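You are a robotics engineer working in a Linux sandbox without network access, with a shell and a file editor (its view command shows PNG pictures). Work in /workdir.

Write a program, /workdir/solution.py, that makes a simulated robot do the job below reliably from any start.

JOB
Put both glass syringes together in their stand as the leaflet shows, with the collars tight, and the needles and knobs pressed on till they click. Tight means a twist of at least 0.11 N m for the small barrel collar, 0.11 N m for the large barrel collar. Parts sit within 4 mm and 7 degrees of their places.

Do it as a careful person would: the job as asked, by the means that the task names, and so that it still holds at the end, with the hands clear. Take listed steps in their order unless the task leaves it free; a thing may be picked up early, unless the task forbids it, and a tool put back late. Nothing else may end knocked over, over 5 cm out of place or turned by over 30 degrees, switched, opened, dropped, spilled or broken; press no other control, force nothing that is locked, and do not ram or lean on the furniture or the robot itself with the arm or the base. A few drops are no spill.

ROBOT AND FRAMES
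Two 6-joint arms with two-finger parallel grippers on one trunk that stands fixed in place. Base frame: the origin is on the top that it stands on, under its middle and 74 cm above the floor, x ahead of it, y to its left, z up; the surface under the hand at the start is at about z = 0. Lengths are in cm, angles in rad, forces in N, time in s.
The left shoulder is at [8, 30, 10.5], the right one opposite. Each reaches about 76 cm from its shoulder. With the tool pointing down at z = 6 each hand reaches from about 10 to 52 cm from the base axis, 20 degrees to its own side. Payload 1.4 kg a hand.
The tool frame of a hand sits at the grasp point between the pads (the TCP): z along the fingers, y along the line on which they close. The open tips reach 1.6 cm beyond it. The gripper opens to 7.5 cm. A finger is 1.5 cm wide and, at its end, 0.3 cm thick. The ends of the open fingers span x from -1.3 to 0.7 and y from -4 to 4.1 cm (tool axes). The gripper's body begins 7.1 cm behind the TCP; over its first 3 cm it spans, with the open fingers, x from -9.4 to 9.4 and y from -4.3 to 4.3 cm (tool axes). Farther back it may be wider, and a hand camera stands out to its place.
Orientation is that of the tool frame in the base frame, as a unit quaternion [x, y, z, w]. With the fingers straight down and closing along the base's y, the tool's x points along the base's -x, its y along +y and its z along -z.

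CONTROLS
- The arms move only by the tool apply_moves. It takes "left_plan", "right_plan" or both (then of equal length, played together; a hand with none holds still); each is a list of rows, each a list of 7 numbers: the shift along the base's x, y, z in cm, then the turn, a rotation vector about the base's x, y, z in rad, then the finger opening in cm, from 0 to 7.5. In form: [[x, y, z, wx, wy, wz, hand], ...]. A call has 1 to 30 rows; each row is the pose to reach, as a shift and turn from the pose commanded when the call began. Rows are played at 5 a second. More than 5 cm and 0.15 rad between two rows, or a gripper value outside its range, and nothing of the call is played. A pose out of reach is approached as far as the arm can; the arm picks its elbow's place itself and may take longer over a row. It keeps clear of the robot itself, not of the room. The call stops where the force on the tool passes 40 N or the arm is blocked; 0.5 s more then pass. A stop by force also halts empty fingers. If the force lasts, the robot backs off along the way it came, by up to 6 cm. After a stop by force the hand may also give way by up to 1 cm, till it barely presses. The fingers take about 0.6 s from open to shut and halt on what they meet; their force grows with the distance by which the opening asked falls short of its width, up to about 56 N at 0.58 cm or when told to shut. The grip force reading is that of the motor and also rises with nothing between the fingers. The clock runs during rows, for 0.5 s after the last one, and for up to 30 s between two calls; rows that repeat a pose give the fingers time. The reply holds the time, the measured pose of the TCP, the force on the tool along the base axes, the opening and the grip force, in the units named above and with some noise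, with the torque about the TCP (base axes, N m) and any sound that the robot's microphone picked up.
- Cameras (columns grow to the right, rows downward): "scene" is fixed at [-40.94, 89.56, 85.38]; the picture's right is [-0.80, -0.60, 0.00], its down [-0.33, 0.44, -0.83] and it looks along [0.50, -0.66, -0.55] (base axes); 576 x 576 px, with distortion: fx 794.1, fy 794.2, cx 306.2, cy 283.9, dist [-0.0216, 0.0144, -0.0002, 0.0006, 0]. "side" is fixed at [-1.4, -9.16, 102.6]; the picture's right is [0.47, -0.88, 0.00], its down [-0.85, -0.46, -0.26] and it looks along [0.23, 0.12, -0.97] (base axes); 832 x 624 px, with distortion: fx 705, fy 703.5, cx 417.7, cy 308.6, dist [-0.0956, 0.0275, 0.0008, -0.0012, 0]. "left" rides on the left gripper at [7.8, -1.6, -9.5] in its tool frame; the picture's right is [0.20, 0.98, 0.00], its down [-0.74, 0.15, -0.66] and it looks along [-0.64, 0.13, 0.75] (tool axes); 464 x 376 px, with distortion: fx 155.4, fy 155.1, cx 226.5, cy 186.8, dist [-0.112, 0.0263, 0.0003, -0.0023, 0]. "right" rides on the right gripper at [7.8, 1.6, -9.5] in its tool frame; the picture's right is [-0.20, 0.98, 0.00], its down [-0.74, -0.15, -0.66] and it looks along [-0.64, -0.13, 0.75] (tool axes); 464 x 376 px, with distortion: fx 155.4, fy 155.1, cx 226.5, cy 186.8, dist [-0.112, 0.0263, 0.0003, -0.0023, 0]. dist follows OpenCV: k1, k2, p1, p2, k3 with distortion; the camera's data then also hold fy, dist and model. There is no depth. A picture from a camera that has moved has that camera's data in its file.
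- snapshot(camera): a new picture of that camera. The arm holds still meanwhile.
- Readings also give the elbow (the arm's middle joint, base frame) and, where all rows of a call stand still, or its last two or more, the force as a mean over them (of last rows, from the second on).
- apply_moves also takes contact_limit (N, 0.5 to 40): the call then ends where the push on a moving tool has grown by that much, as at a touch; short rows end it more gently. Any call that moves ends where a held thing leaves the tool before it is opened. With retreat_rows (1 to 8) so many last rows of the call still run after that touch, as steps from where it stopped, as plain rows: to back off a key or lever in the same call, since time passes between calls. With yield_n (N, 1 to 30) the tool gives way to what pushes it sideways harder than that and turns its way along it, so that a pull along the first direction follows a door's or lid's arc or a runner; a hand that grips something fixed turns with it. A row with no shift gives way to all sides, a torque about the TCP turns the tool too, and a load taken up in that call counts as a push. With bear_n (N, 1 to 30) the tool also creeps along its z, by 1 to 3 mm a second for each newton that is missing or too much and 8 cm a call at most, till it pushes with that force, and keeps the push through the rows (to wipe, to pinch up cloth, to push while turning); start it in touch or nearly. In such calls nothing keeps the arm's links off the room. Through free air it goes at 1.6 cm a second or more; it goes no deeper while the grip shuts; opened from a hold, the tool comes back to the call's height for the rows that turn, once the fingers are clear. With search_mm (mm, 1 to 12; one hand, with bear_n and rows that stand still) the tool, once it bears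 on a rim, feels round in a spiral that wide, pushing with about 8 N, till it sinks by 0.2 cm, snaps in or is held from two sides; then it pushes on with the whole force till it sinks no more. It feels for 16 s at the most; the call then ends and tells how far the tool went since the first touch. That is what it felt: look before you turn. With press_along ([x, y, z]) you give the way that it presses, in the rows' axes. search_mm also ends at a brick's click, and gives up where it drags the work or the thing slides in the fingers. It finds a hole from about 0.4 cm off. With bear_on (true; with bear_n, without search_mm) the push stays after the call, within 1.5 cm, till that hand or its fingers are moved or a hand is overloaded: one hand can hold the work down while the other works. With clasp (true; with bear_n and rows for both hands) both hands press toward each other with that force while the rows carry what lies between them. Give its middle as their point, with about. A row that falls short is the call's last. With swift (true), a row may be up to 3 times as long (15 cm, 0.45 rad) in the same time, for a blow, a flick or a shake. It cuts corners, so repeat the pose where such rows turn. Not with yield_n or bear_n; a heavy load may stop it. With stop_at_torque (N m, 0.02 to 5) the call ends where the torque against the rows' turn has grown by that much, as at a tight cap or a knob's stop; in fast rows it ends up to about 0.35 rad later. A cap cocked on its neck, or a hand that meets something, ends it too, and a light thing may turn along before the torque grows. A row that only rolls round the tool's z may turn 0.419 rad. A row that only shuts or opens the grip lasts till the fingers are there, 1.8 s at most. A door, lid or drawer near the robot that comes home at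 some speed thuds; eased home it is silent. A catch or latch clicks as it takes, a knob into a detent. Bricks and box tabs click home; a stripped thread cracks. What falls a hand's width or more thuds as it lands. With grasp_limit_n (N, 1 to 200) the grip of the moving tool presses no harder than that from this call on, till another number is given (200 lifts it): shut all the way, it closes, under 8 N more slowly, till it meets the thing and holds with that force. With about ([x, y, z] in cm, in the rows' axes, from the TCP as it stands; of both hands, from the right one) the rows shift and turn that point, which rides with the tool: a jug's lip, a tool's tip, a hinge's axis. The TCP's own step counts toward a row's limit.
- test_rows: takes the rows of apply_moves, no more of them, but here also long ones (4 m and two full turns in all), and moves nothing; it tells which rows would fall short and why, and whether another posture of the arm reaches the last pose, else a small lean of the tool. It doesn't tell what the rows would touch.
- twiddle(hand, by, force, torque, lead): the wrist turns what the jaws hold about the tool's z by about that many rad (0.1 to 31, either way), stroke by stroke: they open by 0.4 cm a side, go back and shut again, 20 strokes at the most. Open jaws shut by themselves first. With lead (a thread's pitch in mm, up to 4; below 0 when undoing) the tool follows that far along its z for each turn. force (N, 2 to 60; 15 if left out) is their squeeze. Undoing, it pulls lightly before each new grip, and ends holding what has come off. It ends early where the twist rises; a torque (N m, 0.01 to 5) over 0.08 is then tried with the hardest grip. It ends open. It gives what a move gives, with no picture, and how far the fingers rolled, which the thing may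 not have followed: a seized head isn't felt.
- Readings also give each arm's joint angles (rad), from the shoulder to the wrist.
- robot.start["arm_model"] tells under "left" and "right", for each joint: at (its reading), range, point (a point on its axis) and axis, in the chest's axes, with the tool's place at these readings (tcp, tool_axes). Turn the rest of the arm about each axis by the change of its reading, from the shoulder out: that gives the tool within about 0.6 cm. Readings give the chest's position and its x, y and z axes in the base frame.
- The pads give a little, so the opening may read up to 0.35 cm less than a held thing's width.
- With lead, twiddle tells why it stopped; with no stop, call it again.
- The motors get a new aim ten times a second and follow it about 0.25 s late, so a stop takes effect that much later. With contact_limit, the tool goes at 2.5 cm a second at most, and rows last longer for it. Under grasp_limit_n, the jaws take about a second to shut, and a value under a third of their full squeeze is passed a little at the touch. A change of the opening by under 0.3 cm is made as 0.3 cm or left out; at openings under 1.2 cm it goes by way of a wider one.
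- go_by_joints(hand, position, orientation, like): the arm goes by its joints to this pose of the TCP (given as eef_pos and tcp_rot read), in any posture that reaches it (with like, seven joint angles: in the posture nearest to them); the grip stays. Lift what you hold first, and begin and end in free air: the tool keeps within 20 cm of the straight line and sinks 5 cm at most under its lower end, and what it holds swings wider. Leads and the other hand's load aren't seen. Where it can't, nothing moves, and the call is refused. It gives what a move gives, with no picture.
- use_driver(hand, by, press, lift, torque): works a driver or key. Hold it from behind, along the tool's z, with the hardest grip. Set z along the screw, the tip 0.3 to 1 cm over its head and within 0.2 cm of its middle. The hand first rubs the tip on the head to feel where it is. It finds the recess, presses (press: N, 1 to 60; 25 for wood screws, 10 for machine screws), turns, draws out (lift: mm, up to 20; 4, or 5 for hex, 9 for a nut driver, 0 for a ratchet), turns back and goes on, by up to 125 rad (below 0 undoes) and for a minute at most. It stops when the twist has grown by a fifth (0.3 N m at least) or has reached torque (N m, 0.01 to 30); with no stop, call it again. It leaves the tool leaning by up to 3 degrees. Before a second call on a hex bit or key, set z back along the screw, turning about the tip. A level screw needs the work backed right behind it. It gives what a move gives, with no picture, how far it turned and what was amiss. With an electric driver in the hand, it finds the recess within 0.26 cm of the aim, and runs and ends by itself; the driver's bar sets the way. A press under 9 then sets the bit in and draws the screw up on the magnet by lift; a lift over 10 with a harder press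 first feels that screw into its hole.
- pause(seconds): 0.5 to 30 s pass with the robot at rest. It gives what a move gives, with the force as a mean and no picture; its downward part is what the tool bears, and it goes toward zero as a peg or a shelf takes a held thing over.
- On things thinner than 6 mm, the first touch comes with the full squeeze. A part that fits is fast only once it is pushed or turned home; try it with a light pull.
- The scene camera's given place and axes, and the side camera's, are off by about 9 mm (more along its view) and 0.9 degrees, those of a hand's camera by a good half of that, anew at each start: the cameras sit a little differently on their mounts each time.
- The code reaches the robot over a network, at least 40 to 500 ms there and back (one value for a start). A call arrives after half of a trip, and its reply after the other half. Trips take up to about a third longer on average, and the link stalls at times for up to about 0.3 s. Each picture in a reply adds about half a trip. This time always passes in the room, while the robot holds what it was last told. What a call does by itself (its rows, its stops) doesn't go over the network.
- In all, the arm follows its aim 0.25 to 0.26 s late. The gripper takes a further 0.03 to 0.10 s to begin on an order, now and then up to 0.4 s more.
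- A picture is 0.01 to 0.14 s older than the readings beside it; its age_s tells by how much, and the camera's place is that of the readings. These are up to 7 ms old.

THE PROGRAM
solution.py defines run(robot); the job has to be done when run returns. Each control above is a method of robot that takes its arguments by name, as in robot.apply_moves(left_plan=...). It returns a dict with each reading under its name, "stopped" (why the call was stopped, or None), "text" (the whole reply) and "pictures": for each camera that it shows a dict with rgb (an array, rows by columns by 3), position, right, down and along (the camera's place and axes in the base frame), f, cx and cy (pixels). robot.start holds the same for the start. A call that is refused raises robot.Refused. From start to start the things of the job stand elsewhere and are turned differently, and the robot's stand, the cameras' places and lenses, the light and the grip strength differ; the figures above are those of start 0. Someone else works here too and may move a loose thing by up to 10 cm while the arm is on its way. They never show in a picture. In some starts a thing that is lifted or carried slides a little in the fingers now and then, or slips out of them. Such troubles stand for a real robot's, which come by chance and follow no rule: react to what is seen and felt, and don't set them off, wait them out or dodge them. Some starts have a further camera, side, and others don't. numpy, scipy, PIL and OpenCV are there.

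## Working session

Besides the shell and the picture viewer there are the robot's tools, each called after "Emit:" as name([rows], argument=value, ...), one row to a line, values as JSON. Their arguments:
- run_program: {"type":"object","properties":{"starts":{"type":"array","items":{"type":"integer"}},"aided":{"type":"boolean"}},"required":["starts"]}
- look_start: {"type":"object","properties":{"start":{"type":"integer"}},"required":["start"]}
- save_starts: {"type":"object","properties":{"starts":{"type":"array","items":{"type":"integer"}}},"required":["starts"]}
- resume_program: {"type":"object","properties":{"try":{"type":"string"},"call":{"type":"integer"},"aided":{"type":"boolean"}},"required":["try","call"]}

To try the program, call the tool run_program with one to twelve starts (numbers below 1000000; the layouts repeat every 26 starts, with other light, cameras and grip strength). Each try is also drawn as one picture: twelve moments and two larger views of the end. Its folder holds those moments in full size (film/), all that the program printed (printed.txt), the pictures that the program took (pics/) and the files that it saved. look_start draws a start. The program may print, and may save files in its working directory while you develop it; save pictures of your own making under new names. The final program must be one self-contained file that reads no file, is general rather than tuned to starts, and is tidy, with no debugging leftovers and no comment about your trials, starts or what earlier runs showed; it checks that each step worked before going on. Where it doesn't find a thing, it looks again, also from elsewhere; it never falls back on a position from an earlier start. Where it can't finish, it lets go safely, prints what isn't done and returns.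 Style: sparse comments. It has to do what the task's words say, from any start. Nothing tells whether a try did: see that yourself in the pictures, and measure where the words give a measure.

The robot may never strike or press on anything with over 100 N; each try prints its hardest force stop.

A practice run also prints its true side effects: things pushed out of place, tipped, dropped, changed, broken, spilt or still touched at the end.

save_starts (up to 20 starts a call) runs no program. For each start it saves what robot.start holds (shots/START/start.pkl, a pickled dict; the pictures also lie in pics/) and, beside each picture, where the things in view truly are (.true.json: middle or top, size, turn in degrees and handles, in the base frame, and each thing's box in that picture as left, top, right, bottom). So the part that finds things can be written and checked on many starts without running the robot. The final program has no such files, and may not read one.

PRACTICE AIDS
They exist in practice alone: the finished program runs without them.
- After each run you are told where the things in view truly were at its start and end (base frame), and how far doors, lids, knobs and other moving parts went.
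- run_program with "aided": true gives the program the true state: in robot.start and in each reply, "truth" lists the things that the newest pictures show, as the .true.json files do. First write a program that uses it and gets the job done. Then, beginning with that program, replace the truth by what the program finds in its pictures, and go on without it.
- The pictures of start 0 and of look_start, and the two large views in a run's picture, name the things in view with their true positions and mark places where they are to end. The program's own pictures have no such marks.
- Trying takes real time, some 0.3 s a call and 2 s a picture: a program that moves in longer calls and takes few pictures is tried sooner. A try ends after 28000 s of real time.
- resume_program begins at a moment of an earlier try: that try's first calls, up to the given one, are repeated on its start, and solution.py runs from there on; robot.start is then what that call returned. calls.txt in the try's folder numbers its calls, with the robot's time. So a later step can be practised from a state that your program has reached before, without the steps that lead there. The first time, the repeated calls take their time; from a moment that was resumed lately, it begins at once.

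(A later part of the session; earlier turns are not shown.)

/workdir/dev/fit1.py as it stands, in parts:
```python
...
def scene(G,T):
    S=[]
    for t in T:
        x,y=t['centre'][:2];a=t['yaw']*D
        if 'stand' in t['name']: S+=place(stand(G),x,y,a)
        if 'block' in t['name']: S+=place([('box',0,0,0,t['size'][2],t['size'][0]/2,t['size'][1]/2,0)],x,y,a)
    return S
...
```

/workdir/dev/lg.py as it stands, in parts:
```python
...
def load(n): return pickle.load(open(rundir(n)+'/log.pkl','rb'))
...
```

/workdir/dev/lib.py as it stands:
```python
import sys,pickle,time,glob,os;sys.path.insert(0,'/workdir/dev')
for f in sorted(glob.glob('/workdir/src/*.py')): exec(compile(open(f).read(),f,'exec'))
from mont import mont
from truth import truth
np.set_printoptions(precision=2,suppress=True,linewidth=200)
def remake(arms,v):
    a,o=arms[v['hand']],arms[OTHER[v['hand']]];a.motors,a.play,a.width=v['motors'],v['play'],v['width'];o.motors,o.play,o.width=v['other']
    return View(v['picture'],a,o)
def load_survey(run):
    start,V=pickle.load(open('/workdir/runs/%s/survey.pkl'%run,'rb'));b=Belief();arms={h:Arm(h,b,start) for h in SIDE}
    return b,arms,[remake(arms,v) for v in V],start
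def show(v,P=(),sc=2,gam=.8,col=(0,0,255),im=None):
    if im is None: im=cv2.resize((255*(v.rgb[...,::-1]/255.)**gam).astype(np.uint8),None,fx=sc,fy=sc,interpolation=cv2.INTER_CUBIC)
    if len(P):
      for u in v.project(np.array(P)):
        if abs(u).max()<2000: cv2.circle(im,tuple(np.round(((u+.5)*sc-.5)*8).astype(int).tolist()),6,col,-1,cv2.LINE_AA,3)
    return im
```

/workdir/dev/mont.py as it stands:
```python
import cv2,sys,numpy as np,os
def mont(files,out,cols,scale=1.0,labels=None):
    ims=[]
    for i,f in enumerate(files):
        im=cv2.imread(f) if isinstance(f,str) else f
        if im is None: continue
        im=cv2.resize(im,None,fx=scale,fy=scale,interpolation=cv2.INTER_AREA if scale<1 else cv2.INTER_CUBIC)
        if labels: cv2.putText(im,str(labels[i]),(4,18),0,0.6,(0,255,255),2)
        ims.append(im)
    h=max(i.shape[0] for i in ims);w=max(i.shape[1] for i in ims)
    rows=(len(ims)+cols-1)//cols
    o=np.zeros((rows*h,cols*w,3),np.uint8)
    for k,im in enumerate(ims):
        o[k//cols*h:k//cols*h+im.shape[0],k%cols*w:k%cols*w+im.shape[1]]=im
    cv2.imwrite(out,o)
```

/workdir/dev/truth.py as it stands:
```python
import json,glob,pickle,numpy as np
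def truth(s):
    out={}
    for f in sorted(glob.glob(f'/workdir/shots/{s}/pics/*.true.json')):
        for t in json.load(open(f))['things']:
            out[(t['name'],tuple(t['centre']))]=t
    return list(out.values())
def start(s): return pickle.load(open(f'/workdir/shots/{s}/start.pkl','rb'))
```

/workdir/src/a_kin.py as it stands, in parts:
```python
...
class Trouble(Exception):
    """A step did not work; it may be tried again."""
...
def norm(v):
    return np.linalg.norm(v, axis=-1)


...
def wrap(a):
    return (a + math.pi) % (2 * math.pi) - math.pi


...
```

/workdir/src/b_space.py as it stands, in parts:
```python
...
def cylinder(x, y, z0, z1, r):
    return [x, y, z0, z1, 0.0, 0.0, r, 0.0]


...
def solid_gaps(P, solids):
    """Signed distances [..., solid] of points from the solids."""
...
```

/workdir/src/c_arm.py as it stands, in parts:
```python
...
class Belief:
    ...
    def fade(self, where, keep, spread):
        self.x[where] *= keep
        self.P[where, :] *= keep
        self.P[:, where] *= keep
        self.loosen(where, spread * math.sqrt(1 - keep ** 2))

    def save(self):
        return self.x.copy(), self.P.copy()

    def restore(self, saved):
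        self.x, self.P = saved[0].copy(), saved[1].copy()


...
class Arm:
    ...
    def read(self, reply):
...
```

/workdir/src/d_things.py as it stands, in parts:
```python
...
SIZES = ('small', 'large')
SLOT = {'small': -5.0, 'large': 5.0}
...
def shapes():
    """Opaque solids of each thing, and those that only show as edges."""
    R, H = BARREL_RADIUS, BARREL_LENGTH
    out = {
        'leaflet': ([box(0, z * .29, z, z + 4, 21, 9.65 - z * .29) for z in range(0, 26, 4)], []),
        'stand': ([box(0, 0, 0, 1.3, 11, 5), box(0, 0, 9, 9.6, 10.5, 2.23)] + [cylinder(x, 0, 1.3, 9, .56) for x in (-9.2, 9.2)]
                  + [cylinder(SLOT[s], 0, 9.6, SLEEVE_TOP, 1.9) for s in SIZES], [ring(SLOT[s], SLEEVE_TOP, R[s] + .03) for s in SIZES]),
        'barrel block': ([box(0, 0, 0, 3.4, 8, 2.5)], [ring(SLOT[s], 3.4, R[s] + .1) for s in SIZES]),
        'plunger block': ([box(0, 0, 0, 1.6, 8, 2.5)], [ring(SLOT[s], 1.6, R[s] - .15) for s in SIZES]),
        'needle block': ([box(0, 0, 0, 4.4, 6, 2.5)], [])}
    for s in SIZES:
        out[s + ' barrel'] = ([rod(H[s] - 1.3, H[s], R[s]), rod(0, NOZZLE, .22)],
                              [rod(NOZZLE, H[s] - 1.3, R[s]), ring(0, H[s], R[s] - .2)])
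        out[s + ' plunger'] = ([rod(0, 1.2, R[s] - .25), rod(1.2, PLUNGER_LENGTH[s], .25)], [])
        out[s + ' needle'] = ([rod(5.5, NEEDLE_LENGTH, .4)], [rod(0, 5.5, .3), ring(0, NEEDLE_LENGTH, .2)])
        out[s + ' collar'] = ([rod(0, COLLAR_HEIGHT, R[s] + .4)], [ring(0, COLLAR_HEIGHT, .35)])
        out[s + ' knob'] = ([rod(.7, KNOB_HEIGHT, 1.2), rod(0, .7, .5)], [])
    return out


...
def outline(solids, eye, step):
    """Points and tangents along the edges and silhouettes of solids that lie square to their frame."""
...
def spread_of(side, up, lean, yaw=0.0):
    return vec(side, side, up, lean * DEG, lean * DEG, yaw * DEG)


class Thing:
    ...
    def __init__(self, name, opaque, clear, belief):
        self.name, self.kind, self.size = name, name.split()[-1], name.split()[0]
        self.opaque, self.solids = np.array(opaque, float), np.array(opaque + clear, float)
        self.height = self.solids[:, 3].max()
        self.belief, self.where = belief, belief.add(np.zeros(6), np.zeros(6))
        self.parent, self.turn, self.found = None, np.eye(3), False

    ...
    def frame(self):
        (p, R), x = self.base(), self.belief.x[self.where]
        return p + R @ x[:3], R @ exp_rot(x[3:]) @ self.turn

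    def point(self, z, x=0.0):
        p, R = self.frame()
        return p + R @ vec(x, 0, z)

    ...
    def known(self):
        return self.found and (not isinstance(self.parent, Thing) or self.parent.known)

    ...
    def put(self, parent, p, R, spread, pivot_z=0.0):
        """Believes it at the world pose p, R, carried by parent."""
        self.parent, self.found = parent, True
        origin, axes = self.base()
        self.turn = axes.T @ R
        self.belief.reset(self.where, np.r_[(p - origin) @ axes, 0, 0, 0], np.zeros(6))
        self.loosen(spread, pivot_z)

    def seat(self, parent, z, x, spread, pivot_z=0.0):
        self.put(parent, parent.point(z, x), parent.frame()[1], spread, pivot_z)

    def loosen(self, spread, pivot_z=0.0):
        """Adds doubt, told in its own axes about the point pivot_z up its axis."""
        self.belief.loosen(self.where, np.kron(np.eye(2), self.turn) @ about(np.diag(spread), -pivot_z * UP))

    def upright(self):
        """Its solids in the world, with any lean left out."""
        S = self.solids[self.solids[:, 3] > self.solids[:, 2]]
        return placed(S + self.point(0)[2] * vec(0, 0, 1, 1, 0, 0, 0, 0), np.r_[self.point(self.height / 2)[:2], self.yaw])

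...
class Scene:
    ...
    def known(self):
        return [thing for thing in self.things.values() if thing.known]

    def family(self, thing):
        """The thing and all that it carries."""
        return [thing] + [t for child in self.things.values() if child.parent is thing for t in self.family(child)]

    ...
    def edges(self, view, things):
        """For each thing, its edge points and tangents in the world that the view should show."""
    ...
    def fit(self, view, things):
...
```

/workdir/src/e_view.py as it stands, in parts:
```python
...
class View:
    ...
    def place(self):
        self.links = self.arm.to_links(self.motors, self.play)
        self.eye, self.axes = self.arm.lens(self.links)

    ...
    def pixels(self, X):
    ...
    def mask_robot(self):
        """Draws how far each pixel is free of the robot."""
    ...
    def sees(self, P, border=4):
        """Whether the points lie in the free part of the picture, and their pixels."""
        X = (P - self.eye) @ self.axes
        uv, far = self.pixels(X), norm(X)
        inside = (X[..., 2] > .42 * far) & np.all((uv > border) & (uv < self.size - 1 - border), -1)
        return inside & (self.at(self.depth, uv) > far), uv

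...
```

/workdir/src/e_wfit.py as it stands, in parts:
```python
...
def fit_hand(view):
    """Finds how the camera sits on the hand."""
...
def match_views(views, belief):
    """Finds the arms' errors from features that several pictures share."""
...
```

View /workdir/v/a.png

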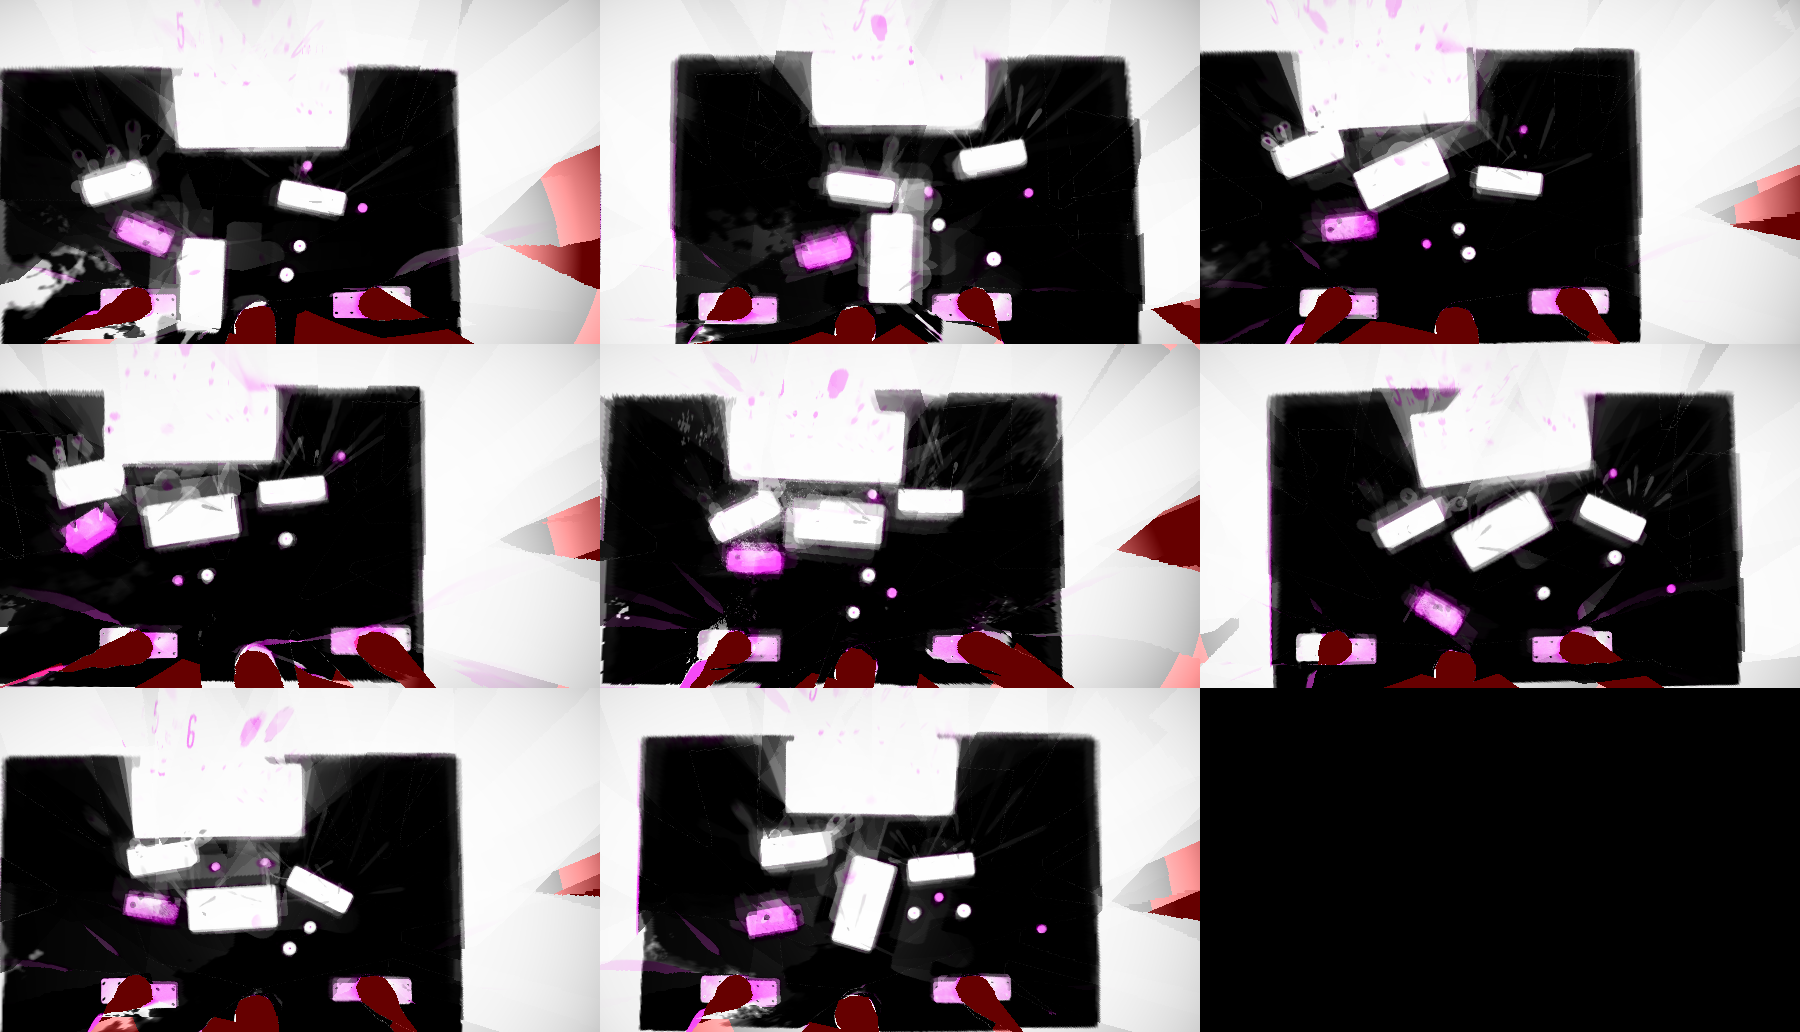

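```bash
cd /workdir; cat > src/e_xmap.py <<'E'


# ---------------------------------------------------------------- finding things on the table

CELL = .25
GRID = np.dstack(np.meshgrid(np.arange(-4, 82, CELL), np.arange(-86, 64, CELL), indexing='ij'))
ROBOT_FEET = np.array([box(6, -30, -1, 9, 3.8, 9.6), box(6, 30, -1, 9, 3.8, 9.6), cylinder(0, 0, -1, 9, 5.2)])
HOLDS = {'barrel block': ('barrel', .4, 1), 'plunger block': ('plunger', .6, 1), 'needle block': ('needle', .6, .6)}
ON_TABLE = spread_of(1, 0, 0, 4)


def grid_at(z):
    return np.dstack([GRID, np.full(GRID.shape[:2], z)]).astype(np.float32)


def table_map(views, z, known=()):
    """What the views agree to show at this height, known things aside: not the table, something dark, and how well."""
    P, total = grid_at(z), np.zeros(GRID.shape[:2] + (3,), np.float32)
    for view in views:
        view.place()
        colours = view.colours.copy()
        for thing in known:
            p, R = thing.frame()
            for solid in thing.opaque:
                X = (outline([solid], (view.eye - p) @ R, .5)[0] @ R.T + p - view.eye) @ view.axes
                X = X[X[:, 2] > .35 * norm(X)]
                if len(X):
                    cv2.fillConvexPoly(colours, cv2.convexHull(view.pixels(X).round().astype(np.int32)), (0, 0, 0))
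        seen, uv = view.sees(P)
        far = norm(P - view.eye)
        weight = seen * np.minimum(1, (28 / far) ** 2) * np.clip(4 * (view.eye[2] - z) / far - .9, 0, 1)
        total += weight[..., None] * cv2.remap(colours, uv.astype(np.float32), None, cv2.INTER_LINEAR)
    return total[..., 0] / (total[..., 2] + .005), total[..., 1] / (total[..., 2] + .005), total[..., 2]


def find_table(scene, views):
    """The walls stand at the table's right and far edges."""
    solid, _, weight = table_map(views, 0)
    free = cv2.morphologyEx(((solid < .4) & (weight > .03)).astype(np.uint8), cv2.MORPH_OPEN, np.ones((7, 7)))
    _, labels, stats, _ = cv2.connectedComponentsWithStats(free)
    if len(stats) < 2:
        raise Trouble('the table is not seen')
    x, y = GRID[labels == 1 + stats[1:, cv2.CC_STAT_AREA].argmax()].T
    scene.wall, scene.left, scene.back = np.percentile(y, 1), np.percentile(y, 99.8), np.percentile(x, 99)


def footprint_scores(within, around, hx, hy, r, yaws, rim):
    """The mean of one map within a footprint less that of the other round it: best score and yaw for each cell."""
    n = int((math.hypot(hx, hy) + r + rim) / CELL) + 2
    P = np.dstack(np.meshgrid(*[np.arange(-n, n + 1) * CELL] * 2, [0], indexing='ij'))
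    best, turn = np.full(within.shape, -9.0), np.zeros(within.shape)
    for yaw in yaws:
        gap = solid_gaps(P, np.array([[0, 0, -99, 99, hx, hy, r, yaw]]))[..., 0]
        inside, outside = (gap < -.1) * np.where(gap > -rim, 1, .4), (gap > .2) & (gap < rim)
        score = (cv2.filter2D(within.astype(np.float32), -1, inside / inside.sum())
                 - cv2.filter2D(around.astype(np.float32), -1, outside / outside.sum()))
        best, turn = np.maximum(best, score), np.where(score > best, yaw, turn)
    return best, turn


def candidates(scene, thing, views, count):
    """Likely places of a thing that stands on the table: score, foot and yaw."""
    _, _, _, top, hx, hy, r, _ = thing.opaque[0]
    others = [t for t in scene.known() if isinstance(t.root, Thing) and t.root is not thing]
    solid, dark, weight = table_map(views, 1.0 if thing.kind == 'leaflet' else top - .3 * (r > 0),
                                    [t for t in others if t.kind != 'leaflet'])
    black = thing.kind == 'knob' or thing.name == 'needle block'
    evidence = np.minimum(1, (solid + dark) * .62) ** 2 * np.minimum(1, .3 + 3 * dark) if black else np.maximum(solid - .6 * dark, 0) ** 3
    feet = np.vstack([ROBOT_FEET] + [t.upright()[:1] for t in others if t.parent is None])
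    taken = solid_gaps(grid_at(.9), feet).min(-1) < .2
    taken |= (GRID[..., 1] < scene.wall) | (GRID[..., 1] > scene.left) | (GRID[..., 0] > scene.back)
    unknown = taken | (weight < .02)
    yaws = np.arange(-135, -44, 2) if thing.kind == 'leaflet' else np.arange(0, 180, 180 if r else 3)
    score, turn = footprint_scores(np.where(taken, 0, np.where(unknown, .3, evidence)), np.where(unknown, .3, evidence),
                                   hx, hy, r, yaws * DEG, 2.5 if thing.kind == 'leaflet' else 1.3)
    places = []
    for _ in range(count):
        i = np.unravel_index(score.argmax(), score.shape)
        places.append((score[i], np.r_[GRID[i], 0], turn[i]))
        score[norm(GRID - GRID[i]) < (2.2 if r else 6)] = -9
    return places


def fill(scene, block):
    """Believes a block's parts to stand in it."""
    kind, z, share = HOLDS[block.name]
    for size in SIZES:
        scene[size + ' ' + kind].seat(block, z, SLOT[size] * share, spread_of(.04, .02, 1), 2)


def fit_stored(scene, views, things):
    """Fits things to earlier views; returns the mean support."""
    support = [np.zeros(1)]
    for view in views:
        scene.belief.fade(view.arm.jitter, 0, JITTER)
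        scene.fit(view, things)
        support += scene.support(view, things)
        scene.belief.fade(view.arm.jitter, 0, JITTER)
    return np.concatenate(support).mean()


def find(scene, thing, views):
    """Tries the likely places of a thing against the views' edges and keeps the best, if it is good."""
    belief, trials = scene.belief, []
    first, last_yaw = thing.name in HOLDS and not thing.ever_found, thing.yaw
    places = candidates(scene, thing, views, 3)
    saved = belief.save()
    for score, foot, yaw in places:
        if score < max(.25, places[0][0] - .35):
            continue
        yaw += math.pi * (abs(wrap(yaw - last_yaw)) > math.pi / 2)
        belief.restore(saved)
        thing.put(None, foot, rot(2, yaw), spread_of(.6, 0, 0, 2.5 * (thing.opaque[0, 6] == 0)))
        shown = [len(scene.edges(view, [thing])[0][0]) for view in views]
        best = [views[i] for i in np.argsort(shown)[::-1][:5] if shown[i] > 6]
        support = fit_stored(scene, best, [thing])
        trials.append((support + .3 * score, support, belief.save(), thing.turn))
        if DEBUG: DEBUG(thing, score, support, len(best))
    belief.restore(saved)
    thing.found = bool(trials) and max(t[1] for t in trials) > .5
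    if thing.found:
        _, _, state, thing.turn = max(trials, key=lambda t: t[0])
        belief.restore(state)
        thing.ever_found = True
        if first:
            fill(scene, thing)
    return thing.found
DEBUG = None
E
sed -i 's/self.parent, self.turn, self.found = None, np.eye(3), False/self.parent, self.turn, self.found, self.ever_found = None, np.eye(3), False, False/' src/d_things.py
cat > dev/t2.py <<'E'
from lib import *
ims=[]
def tr(st,name):
    key={'stand':'stand','small collar':'collar','large collar':'collar','small knob':'knob','large knob':'knob'}.get(name,name)
    return [t for t in truth(st%26) if key in t['name']]
def DEBUG(th,score,sup,n):
    p=th.point(0);T=tr(st,th.name)
    print(' | %.2f %.2f n%d d%.1f y%.0f'%(score,sup,n,*min([(norm(p[:2]-k['centre'][:2]),(th.yaw/DEG-k['yaw']+90)%180-90) for k in T]+[(99,0)])),end='')
for st in (26,28,35,36,44,46,49,30):
    t=time.time();b,arms,V,start=load_survey('018_start%d'%st);sc=Scene(b,-42)
    for v in V: fit_hand(v)
    match_views(V,b)
    for v in V: v.mask_robot()
    find_table(sc,V);C=candidates(sc,sc['leaflet'],V,2);sc['leaflet'].put(None,C[0][1],rot(2,C[0][2]),np.zeros(6))
    print(st,'%.1f %.1f %.1f'%(sc.wall,sc.left,sc.back),[(round(float(c[0]),2),c[1][:2],round(c[2]/DEG)) for c in C],[(k['centre'],k['yaw']) for k in tr(st,'leaflet')])
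    for name in ('stand','plunger block','barrel block','needle block','large collar','small collar','small knob','large knob'):
        t=time.time();print('  ',name,end='');print('',find(sc,sc[name],V),'%.1fs'%(time.time()-t))
    pickle.dump((b,arms,V,sc),open('/tmp/sc%d.pkl'%st,'wb'))
E
cd dev; python3 t2.py
```

```text
26 -51.2 63.8 66.2 [(0.64, array([55. , -1.5]), -89), (0.42, array([55. ,  4.5]), -89)] [([56.1, -2.0, 13.3], -90.0)]
   stand True 2.1s
   plunger block True 1.6s
   barrel block True 1.7s
   needle block True 1.8s
   large collar True 0.8s
   small collar True 0.7s
   small knob True 0.8s
   large knob True 0.7s
28 -71.2 45.8 68.8 [(0.73, array([ 59.5 , -10.75]), -91), (0.52, array([ 59.5 , -16.75]), -91)] []
   stand True 1.9s
   plunger block True 1.6s
   barrel block True 1.6s
   needle block True 1.8s
   large collar True 0.8s
   small collar True 0.7s
   small knob True 0.7s
   large knob True 0.7s
35 -46.2 63.8 70.2 [(0.7, array([60.5 , 17.75]), -89), (0.49, array([60.5 , 11.75]), -89)] [([62.3, 17.5, 13.3], -87.0)]
   stand True 2.0s
   plunger block True 1.6s
   barrel block False 1.5s
   needle block True 1.8s
   large collar True 0.7s
   small collar True 0.7s
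   small knob True 0.7s
   large knob True 0.7s
36 -42.0 63.8 71.8 [(0.73, array([62.25, 16.25]), -89), (0.53, array([62.25, 10.25]), -89)] []
   stand True 2.0s
   plunger block True 1.6s
   barrel block False 1.7s
   needle block True 1.8s
   large collar True 0.8s
   small collar True 0.7s
   small knob True 0.7s
   large knob True 0.7s
44 -52.2 63.8 70.2 [(0.57, array([57.75,  9.5 ]), -93), (0.39, array([57.75, 15.5 ]), -91)] [([58.8, 10.2, 13.3], -92.0)]
   stand True 2.2s
   plunger block True 1.6s
   barrel block True 1.8s
   needle block True 1.9s
   large collar True 0.7s
   small collar True 0.9s
   small knob True 0.8s
   large knob True 0.8s
46 -71.2 46.5 70.8 [(0.63, array([ 58.25, -11.5 ]), -83), (0.43, array([57.5, -5.5]), -83)] []
   stand True 2.0s
   plunger block True 1.6s
   barrel block True 1.7s
   needle block True 1.9s
   large collar True 0.8s
   small collar True 0.7s
   small knob True 0.8s
   large knob True 0.8s
49 -52.0 63.8 66.2 [(0.6, array([55. ,  9.5]), -91), (0.39, array([54.75,  3.5 ]), -95)] [([56.1, 9.7, 13.3], -89.0)]
   stand True 1.9s
   plunger block True 1.5s
   barrel block True 1.7s
   needle block True 1.8s
   large collar True 0.7s
   small collar True 0.7s
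   small knob True 0.8s
   large knob True 0.8s
30 -61.8 54.8 71.0 [(0.77, array([60.5 , -3.75]), -91), (0.5, array([60.5 , -9.75]), -91)] [([61.9, -3.4, 13.3], -90.0)]
   stand True 1.9s
   plunger block True 1.5s
   barrel block True 1.6s
   needle block True 1.8s
   large collar True 0.8s
   small collar True 0.7s
   small knob True 0.8s
   large knob True 0.7s
```

```bash
cd /workdir; sed -i "s/1.0 if thing.kind == 'leaflet' else top/0 if thing.kind == 'leaflet' else top/" src/e_xmap.py; sed -i 's/^for st in (26/import lib;lib.DEBUG=DEBUG\nfor st in (26/' dev/t2.py; cd dev; python3 t2.py
```

```text
26 -51.2 63.8 66.2 [(0.75, array([55.75, -1.5 ]), -89), (0.51, array([55.75,  4.5 ]), -89)] [([56.1, -2.0, 13.3], -90.0)]
   stand | 0.75 0.72 n5 d0.6 y0 | 0.45 0.21 n5 d35.3 y-71 | 0.45 0.34 n5 d5.2 y-0 True 2.2s
   plunger block | 0.80 0.78 n5 d0.6 y1 | 0.54 0.48 n5 d49.1 y29 True 1.6s
   barrel block | 0.75 0.83 n5 d0.7 y0 | 0.57 0.25 n5 d30.8 y-14 | 0.55 0.22 n5 d83.0 y-16 True 1.7s
   needle block | 0.49 0.64 n5 d0.7 y0 True 1.8s
   large collar | 0.96 0.76 n4 d0.5 y57 | 0.84 0.53 n5 d0.4 y62 True 0.7s
   small collar | 0.92 0.77 n5 d0.5 y62 True 0.7s
   small knob | 0.97 0.74 n5 d0.5 y23 | 0.94 0.75 n5 d0.5 y-22 True 0.8s
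   large knob | 0.97 0.74 n5 d0.5 y23 True 0.7s
28 -71.2 45.8 68.8 [(0.7, array([ 59.75, -11.  ]), -91), (0.47, array([ 59.75, -17.  ]), -89)] []
   stand | 0.84 0.66 n5 d1.3 y-0 True 2.1s
   plunger block | 0.73 0.80 n5 d1.7 y-1 | 0.70 0.48 n5 d34.5 y-20 | 0.39 0.31 n5 d39.6 y-19 True 1.7s
   barrel block | 0.84 0.76 n5 d1.3 y0 | 0.63 0.19 n1 d60.2 y8 | 0.63 0.20 n2 d66.2 y8 True 1.7s
   needle block | 0.50 0.69 n5 d1.4 y-0 True 1.7s
   large collar | 0.95 0.69 n5 d1.8 y85 | 0.91 0.55 n5 d1.5 y71 True 0.8s
   small collar | 0.96 0.74 n5 d1.6 y71 True 0.6s
   small knob | 0.98 0.68 n5 d1.7 y72 | 0.91 0.70 n5 d1.7 y1 True 0.7s
   large knob | 0.92 0.69 n5 d1.7 y1 True 0.8s
35 -46.2 63.8 70.2 [(0.71, array([61., 18.]), -89), (0.49, array([61., 12.]), -89)] [([62.3, 17.5, 13.3], -87.0)]
   stand | 0.90 0.69 n5 d0.7 y-0 True 1.9s
   plunger block | 0.88 0.80 n5 d0.9 y-0 | 0.59 0.45 n5 d50.4 y28 True 1.6s
   barrel block | 0.80 0.26 n2 d50.0 y-22 | 0.71 0.27 n2 d51.9 y-21 | 0.68 0.27 n2 d55.3 y-21 False 1.6s
   needle block | 0.59 0.68 n5 d0.8 y-0 | 0.31 0.23 n5 d6.4 y4 True 1.8s
   large collar | 0.96 0.76 n5 d0.9 y51 | 0.84 0.62 n5 d0.8 y89 True 0.8s
   small collar | 0.93 0.76 n5 d0.9 y89 True 0.7s
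   small knob | 0.96 0.78 n5 d0.9 y29 | 0.86 0.78 n5 d1.1 y59 True 0.8s
   large knob | 0.87 0.78 n5 d1.1 y59 | 0.61 0.50 n1 d39.4 y29 True 0.7s
36 -42.0 63.8 71.8 [(0.71, array([62.5, 16.5]), -89), (0.5, array([62.5, 10.5]), -91)] []
   stand | 0.85 0.71 n5 d0.7 y0 | 0.59 0.28 n5 d29.7 y4 True 2.1s
   plunger block | 0.80 0.81 n5 d0.5 y-0 | 0.53 0.34 n5 d50.0 y6 True 1.5s
   barrel block | 0.62 0.32 n5 d24.0 y-11 | 0.57 0.29 n5 d29.9 y-10 | 0.56 0.30 n5 d26.9 y-12 False 1.7s
   needle block | 0.58 0.76 n5 d0.6 y-0 | 0.46 0.15 n3 d32.1 y-11 | 0.25 0.13 n3 d35.1 y-15 True 1.8s
   large collar | 0.93 0.74 n5 d0.6 y-86 | 0.86 0.57 n5 d0.6 y-56 True 0.8s
   small collar | 0.92 0.75 n5 d0.5 y-56 True 0.7s
   small knob | 0.91 0.75 n4 d0.6 y68 | 0.87 0.76 n5 d0.4 y-11 True 0.7s
   large knob | 0.87 0.76 n5 d0.4 y-11 True 0.7s
44 -52.2 63.8 70.2 [(0.64, array([58.5 ,  9.75]), -93), (0.44, array([58.75, 15.75]), -93)] [([58.8, 10.2, 13.3], -92.0)]
   stand | 0.70 0.63 n5 d2.9 y2 | 0.40 0.27 n5 d23.6 y33 | 0.39 0.31 n5 d8.0 y1 True 2.3s
   plunger block | 0.77 0.81 n5 d0.7 y-1 | 0.56 0.23 n1 d48.6 y0 | 0.48 0.37 n5 d46.7 y26 True 1.6s
   barrel block | 0.63 0.78 n5 d0.3 y-1 | 0.48 0.28 n5 d44.5 y-27 | 0.42 0.15 n5 d34.8 y63 True 1.7s
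   needle block | 0.48 0.62 n5 d0.4 y-1 | 0.42 0.05 n2 d33.1 y-3 | 0.31 0.31 n2 d50.2 y-89 True 1.9s
   large collar | 0.94 0.78 n5 d0.5 y66 | 0.81 0.58 n5 d0.5 y62 True 0.8s
   small collar | 0.92 0.77 n5 d0.5 y62 True 0.7s
   small knob | 0.97 0.77 n5 d0.5 y71 | 0.62 0.68 n5 d0.7 y78 True 0.8s
   large knob | 0.63 0.68 n5 d0.7 y78 | 0.55 0.45 n1 d51.0 y71 | 0.54 0.27 n1 d56.7 y71 True 0.8s
46 -71.2 46.5 70.8 [(0.74, array([ 59.  , -11.75]), -83), (0.49, array([58.25, -5.75]), -83)] []
   stand | 0.82 0.68 n5 d0.7 y0 True 1.9s
   plunger block | 0.80 0.81 n5 d0.7 y1 | 0.80 0.49 n5 d51.4 y54 | 0.47 0.19 n2 d47.0 y27 True 1.7s
   barrel block | 0.87 0.82 n5 d1.1 y1 | 0.74 0.23 n2 d80.5 y-27 | 0.60 0.30 n5 d43.2 y-27 True 1.6s
   needle block | 0.53 0.68 n5 d0.9 y1 True 1.7s
   large collar | 0.97 0.79 n5 d0.7 y-89 | 0.85 0.58 n5 d0.5 y70 True 0.7s
   small collar | 0.94 0.72 n5 d0.7 y70 True 0.7s
   small knob | 0.95 0.71 n5 d0.5 y-27 | 0.85 0.77 n5 d1.0 y-70 True 0.8s
   large knob | 0.96 0.71 n5 d0.6 y-27 True 0.7s
49 -52.0 63.8 66.2 [(0.71, array([55.75,  9.75]), -91), (0.46, array([55.5 ,  3.75]), -91)] [([56.1, 9.7, 13.3], -89.0)]
   stand | 0.91 0.69 n5 d0.8 y0 True 1.9s
   plunger block | 0.93 0.75 n5 d1.0 y-0 True 1.5s
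   barrel block | 0.72 0.78 n5 d1.1 y-0 | 0.56 0.26 n5 d28.9 y-9 | 0.53 0.22 n5 d35.1 y-8 True 1.6s
   needle block | 0.40 0.61 n5 d1.1 y0 True 1.8s
   large collar | 0.96 0.73 n5 d1.1 y-79 | 0.83 0.50 n5 d0.9 y88 True 0.8s
   small collar | 0.92 0.74 n5 d1.0 y88 | 0.60 0.29 n2 d40.1 y-79 True 0.8s
   small knob | 0.86 0.68 n5 d1.1 y49 | 0.69 0.73 n5 d1.1 y-47 | 0.60 0.40 n1 d49.0 y49 True 0.9s
   large knob | 0.70 0.73 n5 d1.1 y-47 | 0.59 0.40 n1 d49.0 y49 | 0.37 0.31 n2 d52.5 y49 True 0.8s
30 -61.8 54.8 71.0 [(0.84, array([61.25, -4.  ]), -91), (0.56, array([61.5,  2. ]), -91)] [([61.9, -3.4, 13.3], -90.0)]
   stand | 0.86 0.71 n5 d0.4 y-1 True 2.0s
   plunger block | 0.90 0.81 n5 d0.7 y-0 True 1.5s
   barrel block | 0.70 0.82 n5 d0.4 y-1 | 0.58 0.26 n1 d53.2 y-9 | 0.52 0.31 n5 d28.1 y-9 True 1.8s
   needle block | 0.62 0.71 n5 d0.2 y-1 True 1.8s
   large collar | 0.97 0.75 n5 d0.6 y63 | 0.90 0.54 n5 d0.5 y74 True 0.8s
   small collar | 0.95 0.75 n5 d0.5 y74 True 0.7s
   small knob | 0.93 0.73 n5 d0.7 y-32 | 0.89 0.76 n5 d0.7 y51 | 0.60 0.39 n1 d67.2 y-32 True 0.9s
   large knob | 0.94 0.73 n5 d0.7 y-32 | 0.62 0.40 n1 d67.2 y-32 True 0.8s
```

```bash
cd /workdir; python3 - <<'E'
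s=open('src/e_xmap.py').read()
s=s.replace('''def table_map(views, z, known=()):
    """What the views agree to show at this height, known things aside: not the table, something dark, and how well."""
    P, total = grid_at(z), np.zeros(GRID.shape[:2] + (3,), np.float32)''','''def table_map(views, heights, known=()):
    """What the views agree to show at these heights, known things aside: not the table, something dark, and how well."""
    total = np.zeros(GRID.shape[:2] + (3,), np.float32)''')
s=s.replace('''        seen, uv = view.sees(P)
        far = norm(P - view.eye)
        weight = seen * np.minimum(1, (28 / far) ** 2) * np.clip(4 * (view.eye[2] - z) / far - .9, 0, 1)
        total += weight[..., None] * cv2.remap(colours, uv.astype(np.float32), None, cv2.INTER_LINEAR)
''','''        layers = []
        for z in heights:
            seen, uv = view.sees(grid_at(z))
            layers.append(seen[..., None] * cv2.remap(colours, uv.astype(np.float32), None, cv2.INTER_LINEAR))
        far = norm(grid_at(0) - view.eye)
        total += (np.minimum(1, (30 / far) ** 2) * np.clip(4 * view.eye[2] / far - .9, 0, 1))[..., None] * np.min(layers, 0)
''')
s=s.replace("table_map(views, 0)","table_map(views, [0])")
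s=s.replace('''    solid, dark, weight = table_map(views, 0 if thing.kind == 'leaflet' else top - .3 * (r > 0),
                                    [t for t in others if t.kind != 'leaflet'])''','''    heights = [0] if thing.kind == 'leaflet' else [top - .3] if r else [.2, top]
    solid, dark, weight = table_map(views, heights, [t for t in others if t.kind != 'leaflet'])''')
s=s.replace("candidates(scene, thing, views, 3)","candidates(scene, thing, views, 4)")
open('src/e_xmap.py','w').write(s)
E
cd dev; python3 t2.py | grep -v -e collar -e knob
cat > t3.py <<'E'
from lib import *
for st in (26,28,35,36,44,46,49,30):
    b,arms,V,sc=pickle.load(open('/tmp/sc%d.pkl'%st,'rb'));print(st)
    for name in('stand','barrel block','plunger block'):
        th=sc[name];T=[t for t in truth(st%26) if name in t['name']][0];p,R=th.frame()
        if abs(wrap(th.yaw-T['yaw']*DEG))>2: th.turn=th.turn@rot(2,math.pi)
        out=[]
        for v in V:
            S=[];sv=b.save()
            for k in range(2):
                fam=sc.family(th);b.fade(v.arm.jitter,0,JITTER);th.loosen(spread_of(.2,0,0,1));sc.fit(v,fam);s=np.concatenate(sc.support(v,fam));S.append(((s-.5).sum(),len(s)));b.restore(sv);th.turn=th.turn@rot(2,math.pi)
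            if S[0][1]>20: out.append('%.0f:%+.1f'%(norm(v.eye-th.point(th.height)),S[0][0]-S[1][0]))
        print('  ',name,*out)
E
python3 t3.py
```

```text
26 -51.2 63.8 66.2 [(0.75, array([55.75, -1.5 ]), -89), (0.51, array([55.75,  4.5 ]), -89)] [([56.1, -2.0, 13.3], -90.0)]
   stand | 0.81 0.72 n5 d0.8 y1 | 0.52 0.35 n5 d5.0 y-0 | 0.49 0.36 n4 d51.3 y-87 True 2.5s
   plunger block | 0.96 0.78 n5 d0.7 y1 | 0.67 0.48 n5 d49.3 y29 True 2.0s
   barrel block | 0.93 0.83 n5 d0.8 y0 True 2.0s
   needle block | 0.44 0.64 n5 d0.8 y0 True 2.3s
28 -71.2 45.8 68.8 [(0.7, array([ 59.75, -11.  ]), -91), (0.47, array([ 59.75, -17.  ]), -89)] []
   stand | 0.87 0.66 n5 d1.3 y-0 True 2.4s
   plunger block | 0.94 0.80 n5 d1.5 y-0 | 0.82 0.48 n5 d34.6 y-20 True 2.0s
   barrel block | 0.94 0.76 n5 d1.3 y0 True 2.0s
   needle block | 0.57 0.70 n5 d1.3 y-0 True 2.3s
35 -46.2 63.8 70.2 [(0.71, array([61., 18.]), -89), (0.49, array([61., 12.]), -89)] [([62.3, 17.5, 13.3], -87.0)]
   stand | 0.89 0.69 n5 d0.6 y-0 True 2.3s
   plunger block | 0.94 0.80 n5 d0.7 y-0 | 0.60 0.34 n5 d50.6 y33 True 2.0s
   barrel block | 0.82 0.84 n5 d0.6 y-0 True 2.0s
   needle block | 0.56 0.68 n5 d0.7 y-0 True 2.2s
36 -42.0 63.8 71.8 [(0.71, array([62.5, 16.5]), -89), (0.5, array([62.5, 10.5]), -91)] []
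   stand | 0.90 0.71 n5 d0.7 y0 True 2.3s
   plunger block | 0.97 0.81 n5 d0.6 y-0 True 1.9s
   barrel block | 0.80 0.81 n5 d0.6 y-0 True 2.0s
   needle block | 0.71 0.76 n5 d0.7 y-0 True 2.2s
44 -52.2 63.8 70.2 [(0.64, array([58.5 ,  9.75]), -93), (0.44, array([58.75, 15.75]), -93)] [([58.8, 10.2, 13.3], -92.0)]
   stand | 0.74 0.63 n5 d2.9 y2 | 0.43 0.28 n5 d23.5 y33 | 0.42 0.34 n5 d8.0 y2 | 0.41 0.27 n5 d4.0 y0 True 2.7s
   plunger block | 0.94 0.81 n5 d0.5 y-1 True 1.9s
   barrel block | 0.78 0.78 n5 d0.2 y-1 True 2.0s
   needle block | 0.62 0.62 n5 d0.2 y-1 | 0.29 0.10 n3 d35.6 y90 True 2.2s
46 -71.2 46.5 70.8 [(0.74, array([ 59.  , -11.75]), -83), (0.49, array([58.25, -5.75]), -83)] []
   stand | 0.93 0.68 n5 d0.6 y0 True 2.3s
   plunger block | 0.96 0.81 n5 d0.5 y1 | 0.88 0.49 n5 d51.4 y54 True 2.0s
   barrel block | 0.96 0.82 n5 d0.9 y1 True 2.0s
   needle block | 0.45 0.68 n5 d0.5 y1 True 2.2s
49 -52.0 63.8 66.2 [(0.71, array([55.75,  9.75]), -91), (0.46, array([55.5 ,  3.75]), -91)] [([56.1, 9.7, 13.3], -89.0)]
   stand | 0.93 0.69 n5 d0.7 y0 True 2.3s
   plunger block | 0.96 0.75 n5 d0.8 y-0 | 0.62 0.47 n5 d40.8 y36 True 1.9s
   barrel block | 0.87 0.78 n5 d0.8 y-0 True 1.9s
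   needle block | 0.27 0.61 n5 d0.7 y0 True 2.2s
30 -61.8 54.8 71.0 [(0.84, array([61.25, -4.  ]), -91), (0.57, array([61.5,  2. ]), -91)] [([61.9, -3.4, 13.3], -90.0)]
   stand | 0.91 0.71 n5 d0.2 y-0 True 2.3s
   plunger block | 0.97 0.81 n5 d0.5 y-0 True 1.9s
   barrel block | 0.93 0.82 n5 d0.3 y-1 True 1.9s
   needle block | 0.64 0.71 n5 d0.1 y-1 True 2.1s
26
   stand 18:+5.6 18:-3.2 25:+0.1 36:+0.4 50:+1.4 18:+4.8 31:-1.6
   barrel block 19:+68.9 29:+33.0 50:+19.2 29:+47.5 31:+8.5 31:+38.0 74:-0.2 49:+8.4 73:-0.7 47:+11.9
   plunger block 24:+15.2 49:-0.1 50:+4.7 27:+7.5 40:+3.1 68:+8.0 24:+8.3 33:+7.4 36:+3.3 34:+5.5
28
   stand 32:+0.6 17:+9.4 35:+2.5 56:+0.1 15:+10.8 39:+0.2 21:+7.1 22:-0.0 21:+13.2
   barrel block 46:+16.5 32:+16.8 29:+31.6 54:+15.1 31:+30.7 42:+11.7 24:+54.9 38:+7.6
   plunger block 45:-1.8 53:+7.5 60:+2.4 87:+1.6 50:+5.2 36:+5.4 31:+5.0 28:+6.4 51:+4.0 41:+7.7 57:+0.5
35
   stand 19:+0.2 45:+0.0 35:+0.6 32:+1.8 16:+8.6 39:+0.6 52:-0.5 25:+4.1
   barrel block 23:+47.5 36:+33.2 58:+12.1 55:+11.3 35:+31.2 30:+36.8 76:+2.0 49:+6.4
   plunger block 25:+14.9 53:+0.9 37:+6.7 28:+15.9 42:+4.1 35:+11.7 29:+7.6 35:+6.6 33:+8.1
36
   stand 40:-0.0 44:-0.2 35:+1.9 20:+5.0 19:+0.1 31:-0.3 31:+1.2 53:+0.4 38:+0.5
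   barrel block 35:+4.6 38:+25.7 64:+12.1 61:+7.5 39:+21.9 31:+36.8 59:+0.4 82:+1.1
   plunger block 30:+8.0 57:-1.3 42:+3.6 33:+9.0 58:-0.4 32:+9.0 42:+7.1 34:+7.9 25:+2.2 40:+1.8 51:+1.3
44
   stand 26:-0.5 35:-0.0 45:+0.5 29:-0.4 19:+6.8 48:+0.6 29:+2.6 42:+1.2 45:+0.2 32:+0.5 42:-0.5 26:+4.4 22:+5.4
   barrel block 18:+50.3 50:+18.0 36:+34.1 33:+22.9 25:+40.3 68:+0.5 46:+12.1 57:+9.0 51:+2.0 47:+5.6
   plunger block 25:+2.8 60:+2.5 50:+6.1 45:+6.5 73:+3.5 41:+9.5 37:+9.9 38:+3.2 24:+16.2 43:+2.5 50:+5.0 23:+1.9
46
   stand 48:+0.9 38:+0.7 36:-0.3 63:+0.1 39:+2.0 43:-0.1 38:+0.2 42:+0.0 39:+0.7
   barrel block 26:+49.0 46:+4.8 34:+22.4 23:+50.0 45:+19.2 46:+26.5 53:+4.4 28:+43.9 43:+11.5
   plunger block 40:+3.6 71:-0.1 65:+5.4 92:+1.1 57:+1.8 34:+12.5 30:+8.2 57:+1.8 28:+11.1 38:+5.1 60:-0.3
49
   stand 24:-0.0 34:+0.1 23:+8.4 31:+0.9 20:+8.9 45:+0.6 24:+3.2 43:+0.9 36:+0.3
   barrel block 19:+57.6 50:+1.5 45:+24.2 33:+22.0 25:+29.3 20:+23.9 45:+16.2 66:+10.2 57:+5.0
   plunger block 23:+19.3 50:+0.7 34:+7.0 55:+0.2 27:+12.2 44:-0.8 31:+6.5 26:+11.7 32:+9.1 34:+7.1 34:+7.3 42:+6.9
30
   stand 29:-0.5 38:-0.9 24:+4.2 37:+1.9 26:+3.2 32:-0.4 37:-0.0 23:+7.6 36:+2.6 34:-0.2
   barrel block 23:+58.9 52:+0.3 44:+20.3 37:+10.9 22:+49.5 42:+14.3 59:+19.9 55:+5.1
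   plunger block 22:+11.0 57:-0.2 41:+3.9 32:+8.6 32:+13.6 28:+11.0 31:+9.5 40:+1.4 34:+2.2 22:+7.6 48:+5.6
```

```bash
cd /workdir; df -h . | tail -1; cat dev/base.py | grep -n -A6 "def guard"; head -12 runs/018_start26/calls.txt | cut -c1-220; cat dev/xp.py; grep -n "heard" -r runs/009_start4/printed.txt | head -3
```

```text
/dev/vda        252G  3.1G   79G   4% /
97:def guard(sec):
98-    import signal,threading,os
99-    def boom(*a): raise TimeoutError('guard')
100-    try: signal.signal(signal.SIGALRM,boom);signal.alarm(sec)
101-    except ValueError: print('no alarm')
102-    t=threading.Timer(sec+30,lambda:os._exit(3));t.daemon=True;t.start()
1 2.2 s apply_moves
2 4.7 s apply_moves
3 7.0 s apply_moves
4 9.2 s apply_moves
5 9.6 s snapshot
6 10.9 s apply_moves
7 15.5 s apply_moves
8 15.9 s snapshot
9 19.3 s apply_moves
10 22.5 s apply_moves
11 22.9 s snapshot
12 24.4 s apply_moves
from arm import *
from coll import *
from truth import truth as truth0
ARMS=pickle.load(open('/workdir/v/arms.pkl','rb'))
def az(h,p): return math.atan2(p[1]-30*SG[h],p[0]-6)
def V(*a): return np.array(a,float)
class X(Rig):
    def __init__(s,robot,st):
        s.way={h:0 for h in SG};s.known={};Rig.__init__(s,robot);s.a={h:ARMS[st,h] for h in SG};s.pq={h:s.q(h) for h in SG};s.T0=truth0(st)
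        t=[t for t in s.T0 if 'stand' in t['name']][0];a=t['yaw']*D;s.ax=V(math.cos(a),math.sin(a),0);s.sl={k:V(*t['centre'][:2],0)+d*s.ax for k,d in(('small',-5),('large',5))}
    def at(s,name,i=0): return V(*[t for t in s.T0 if name in t['name']][i]['centre'][:2],0)
    def call(s,name,**k):
        r=Rig.call(s,name,**k)
        for h in SG: q=s.q(h);s.way[h]=np.clip(s.way[h]+(q[0]-s.pq[h][0])/(.11*D),-1,1);s.pq[h]=q
        return r
    def q(s,h):
        q=ik(h,*s.pose(h));return canon(h,s.last[h+'_joint angles']) if q is None else q
    def tp(s,h): return true_pose(h,s.q(h),s.a[h],s.way[h])
    def rd(s,h,p,R):
        q=solve(h,np.asarray(p,float),R,s.a[h]);assert margin(h,q)>0,(h,p,q)
        return fk(h,solve(h,np.asarray(p,float),R,s.a[h],np.clip(s.way[h]+(q[0]-s.q(h)[0])/(.11*D),-1,1)))
    def mv(s,h,p,R=None,tol=9,joint=False,**k):
        R=s.tp(h)[1] if R is None else R
        for i in range(7):
            r=s.go(h,*s.rd(h,p,R),joint=joint,**k);e=s.tp(h)[0]-p
            if r['stopped'] or np.linalg.norm(e)<tol: break
        return r
    def say(s,h,tag,*names):
        p,R=s.tp(h);l=s.last
        print('[%d] %s: p %s tilt %.1f F %s T %s op %.2f gf %.0f %s'%(s.n,tag,p.round(2),math.degrees(math.acos(-R[2,2])),s.F(h),l[h+'_wrist_torque'],l[h+'_opening'],l[h+'_grasp_force'],l['stopped'] or ''),
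          ' '.join('%s%s y%s t%s'%(t['name'][-9:],t['centre'],t.get('yaw'),t.get('tilt')) for n in names for t in (s.truth or []) if n in t['name']))
    def look(s,h,at,p_,d=13,th=45):
        # point the camera of h at `at` from heading p_
        R=ori(p_,th*D);s.mv(h,at-R@(V(7.8,-1.6*SG[h],-9.5)+d*unit(V(-.35,.13*SG[h],.93))),R,joint=True)
18:  [56] heard: snap
```

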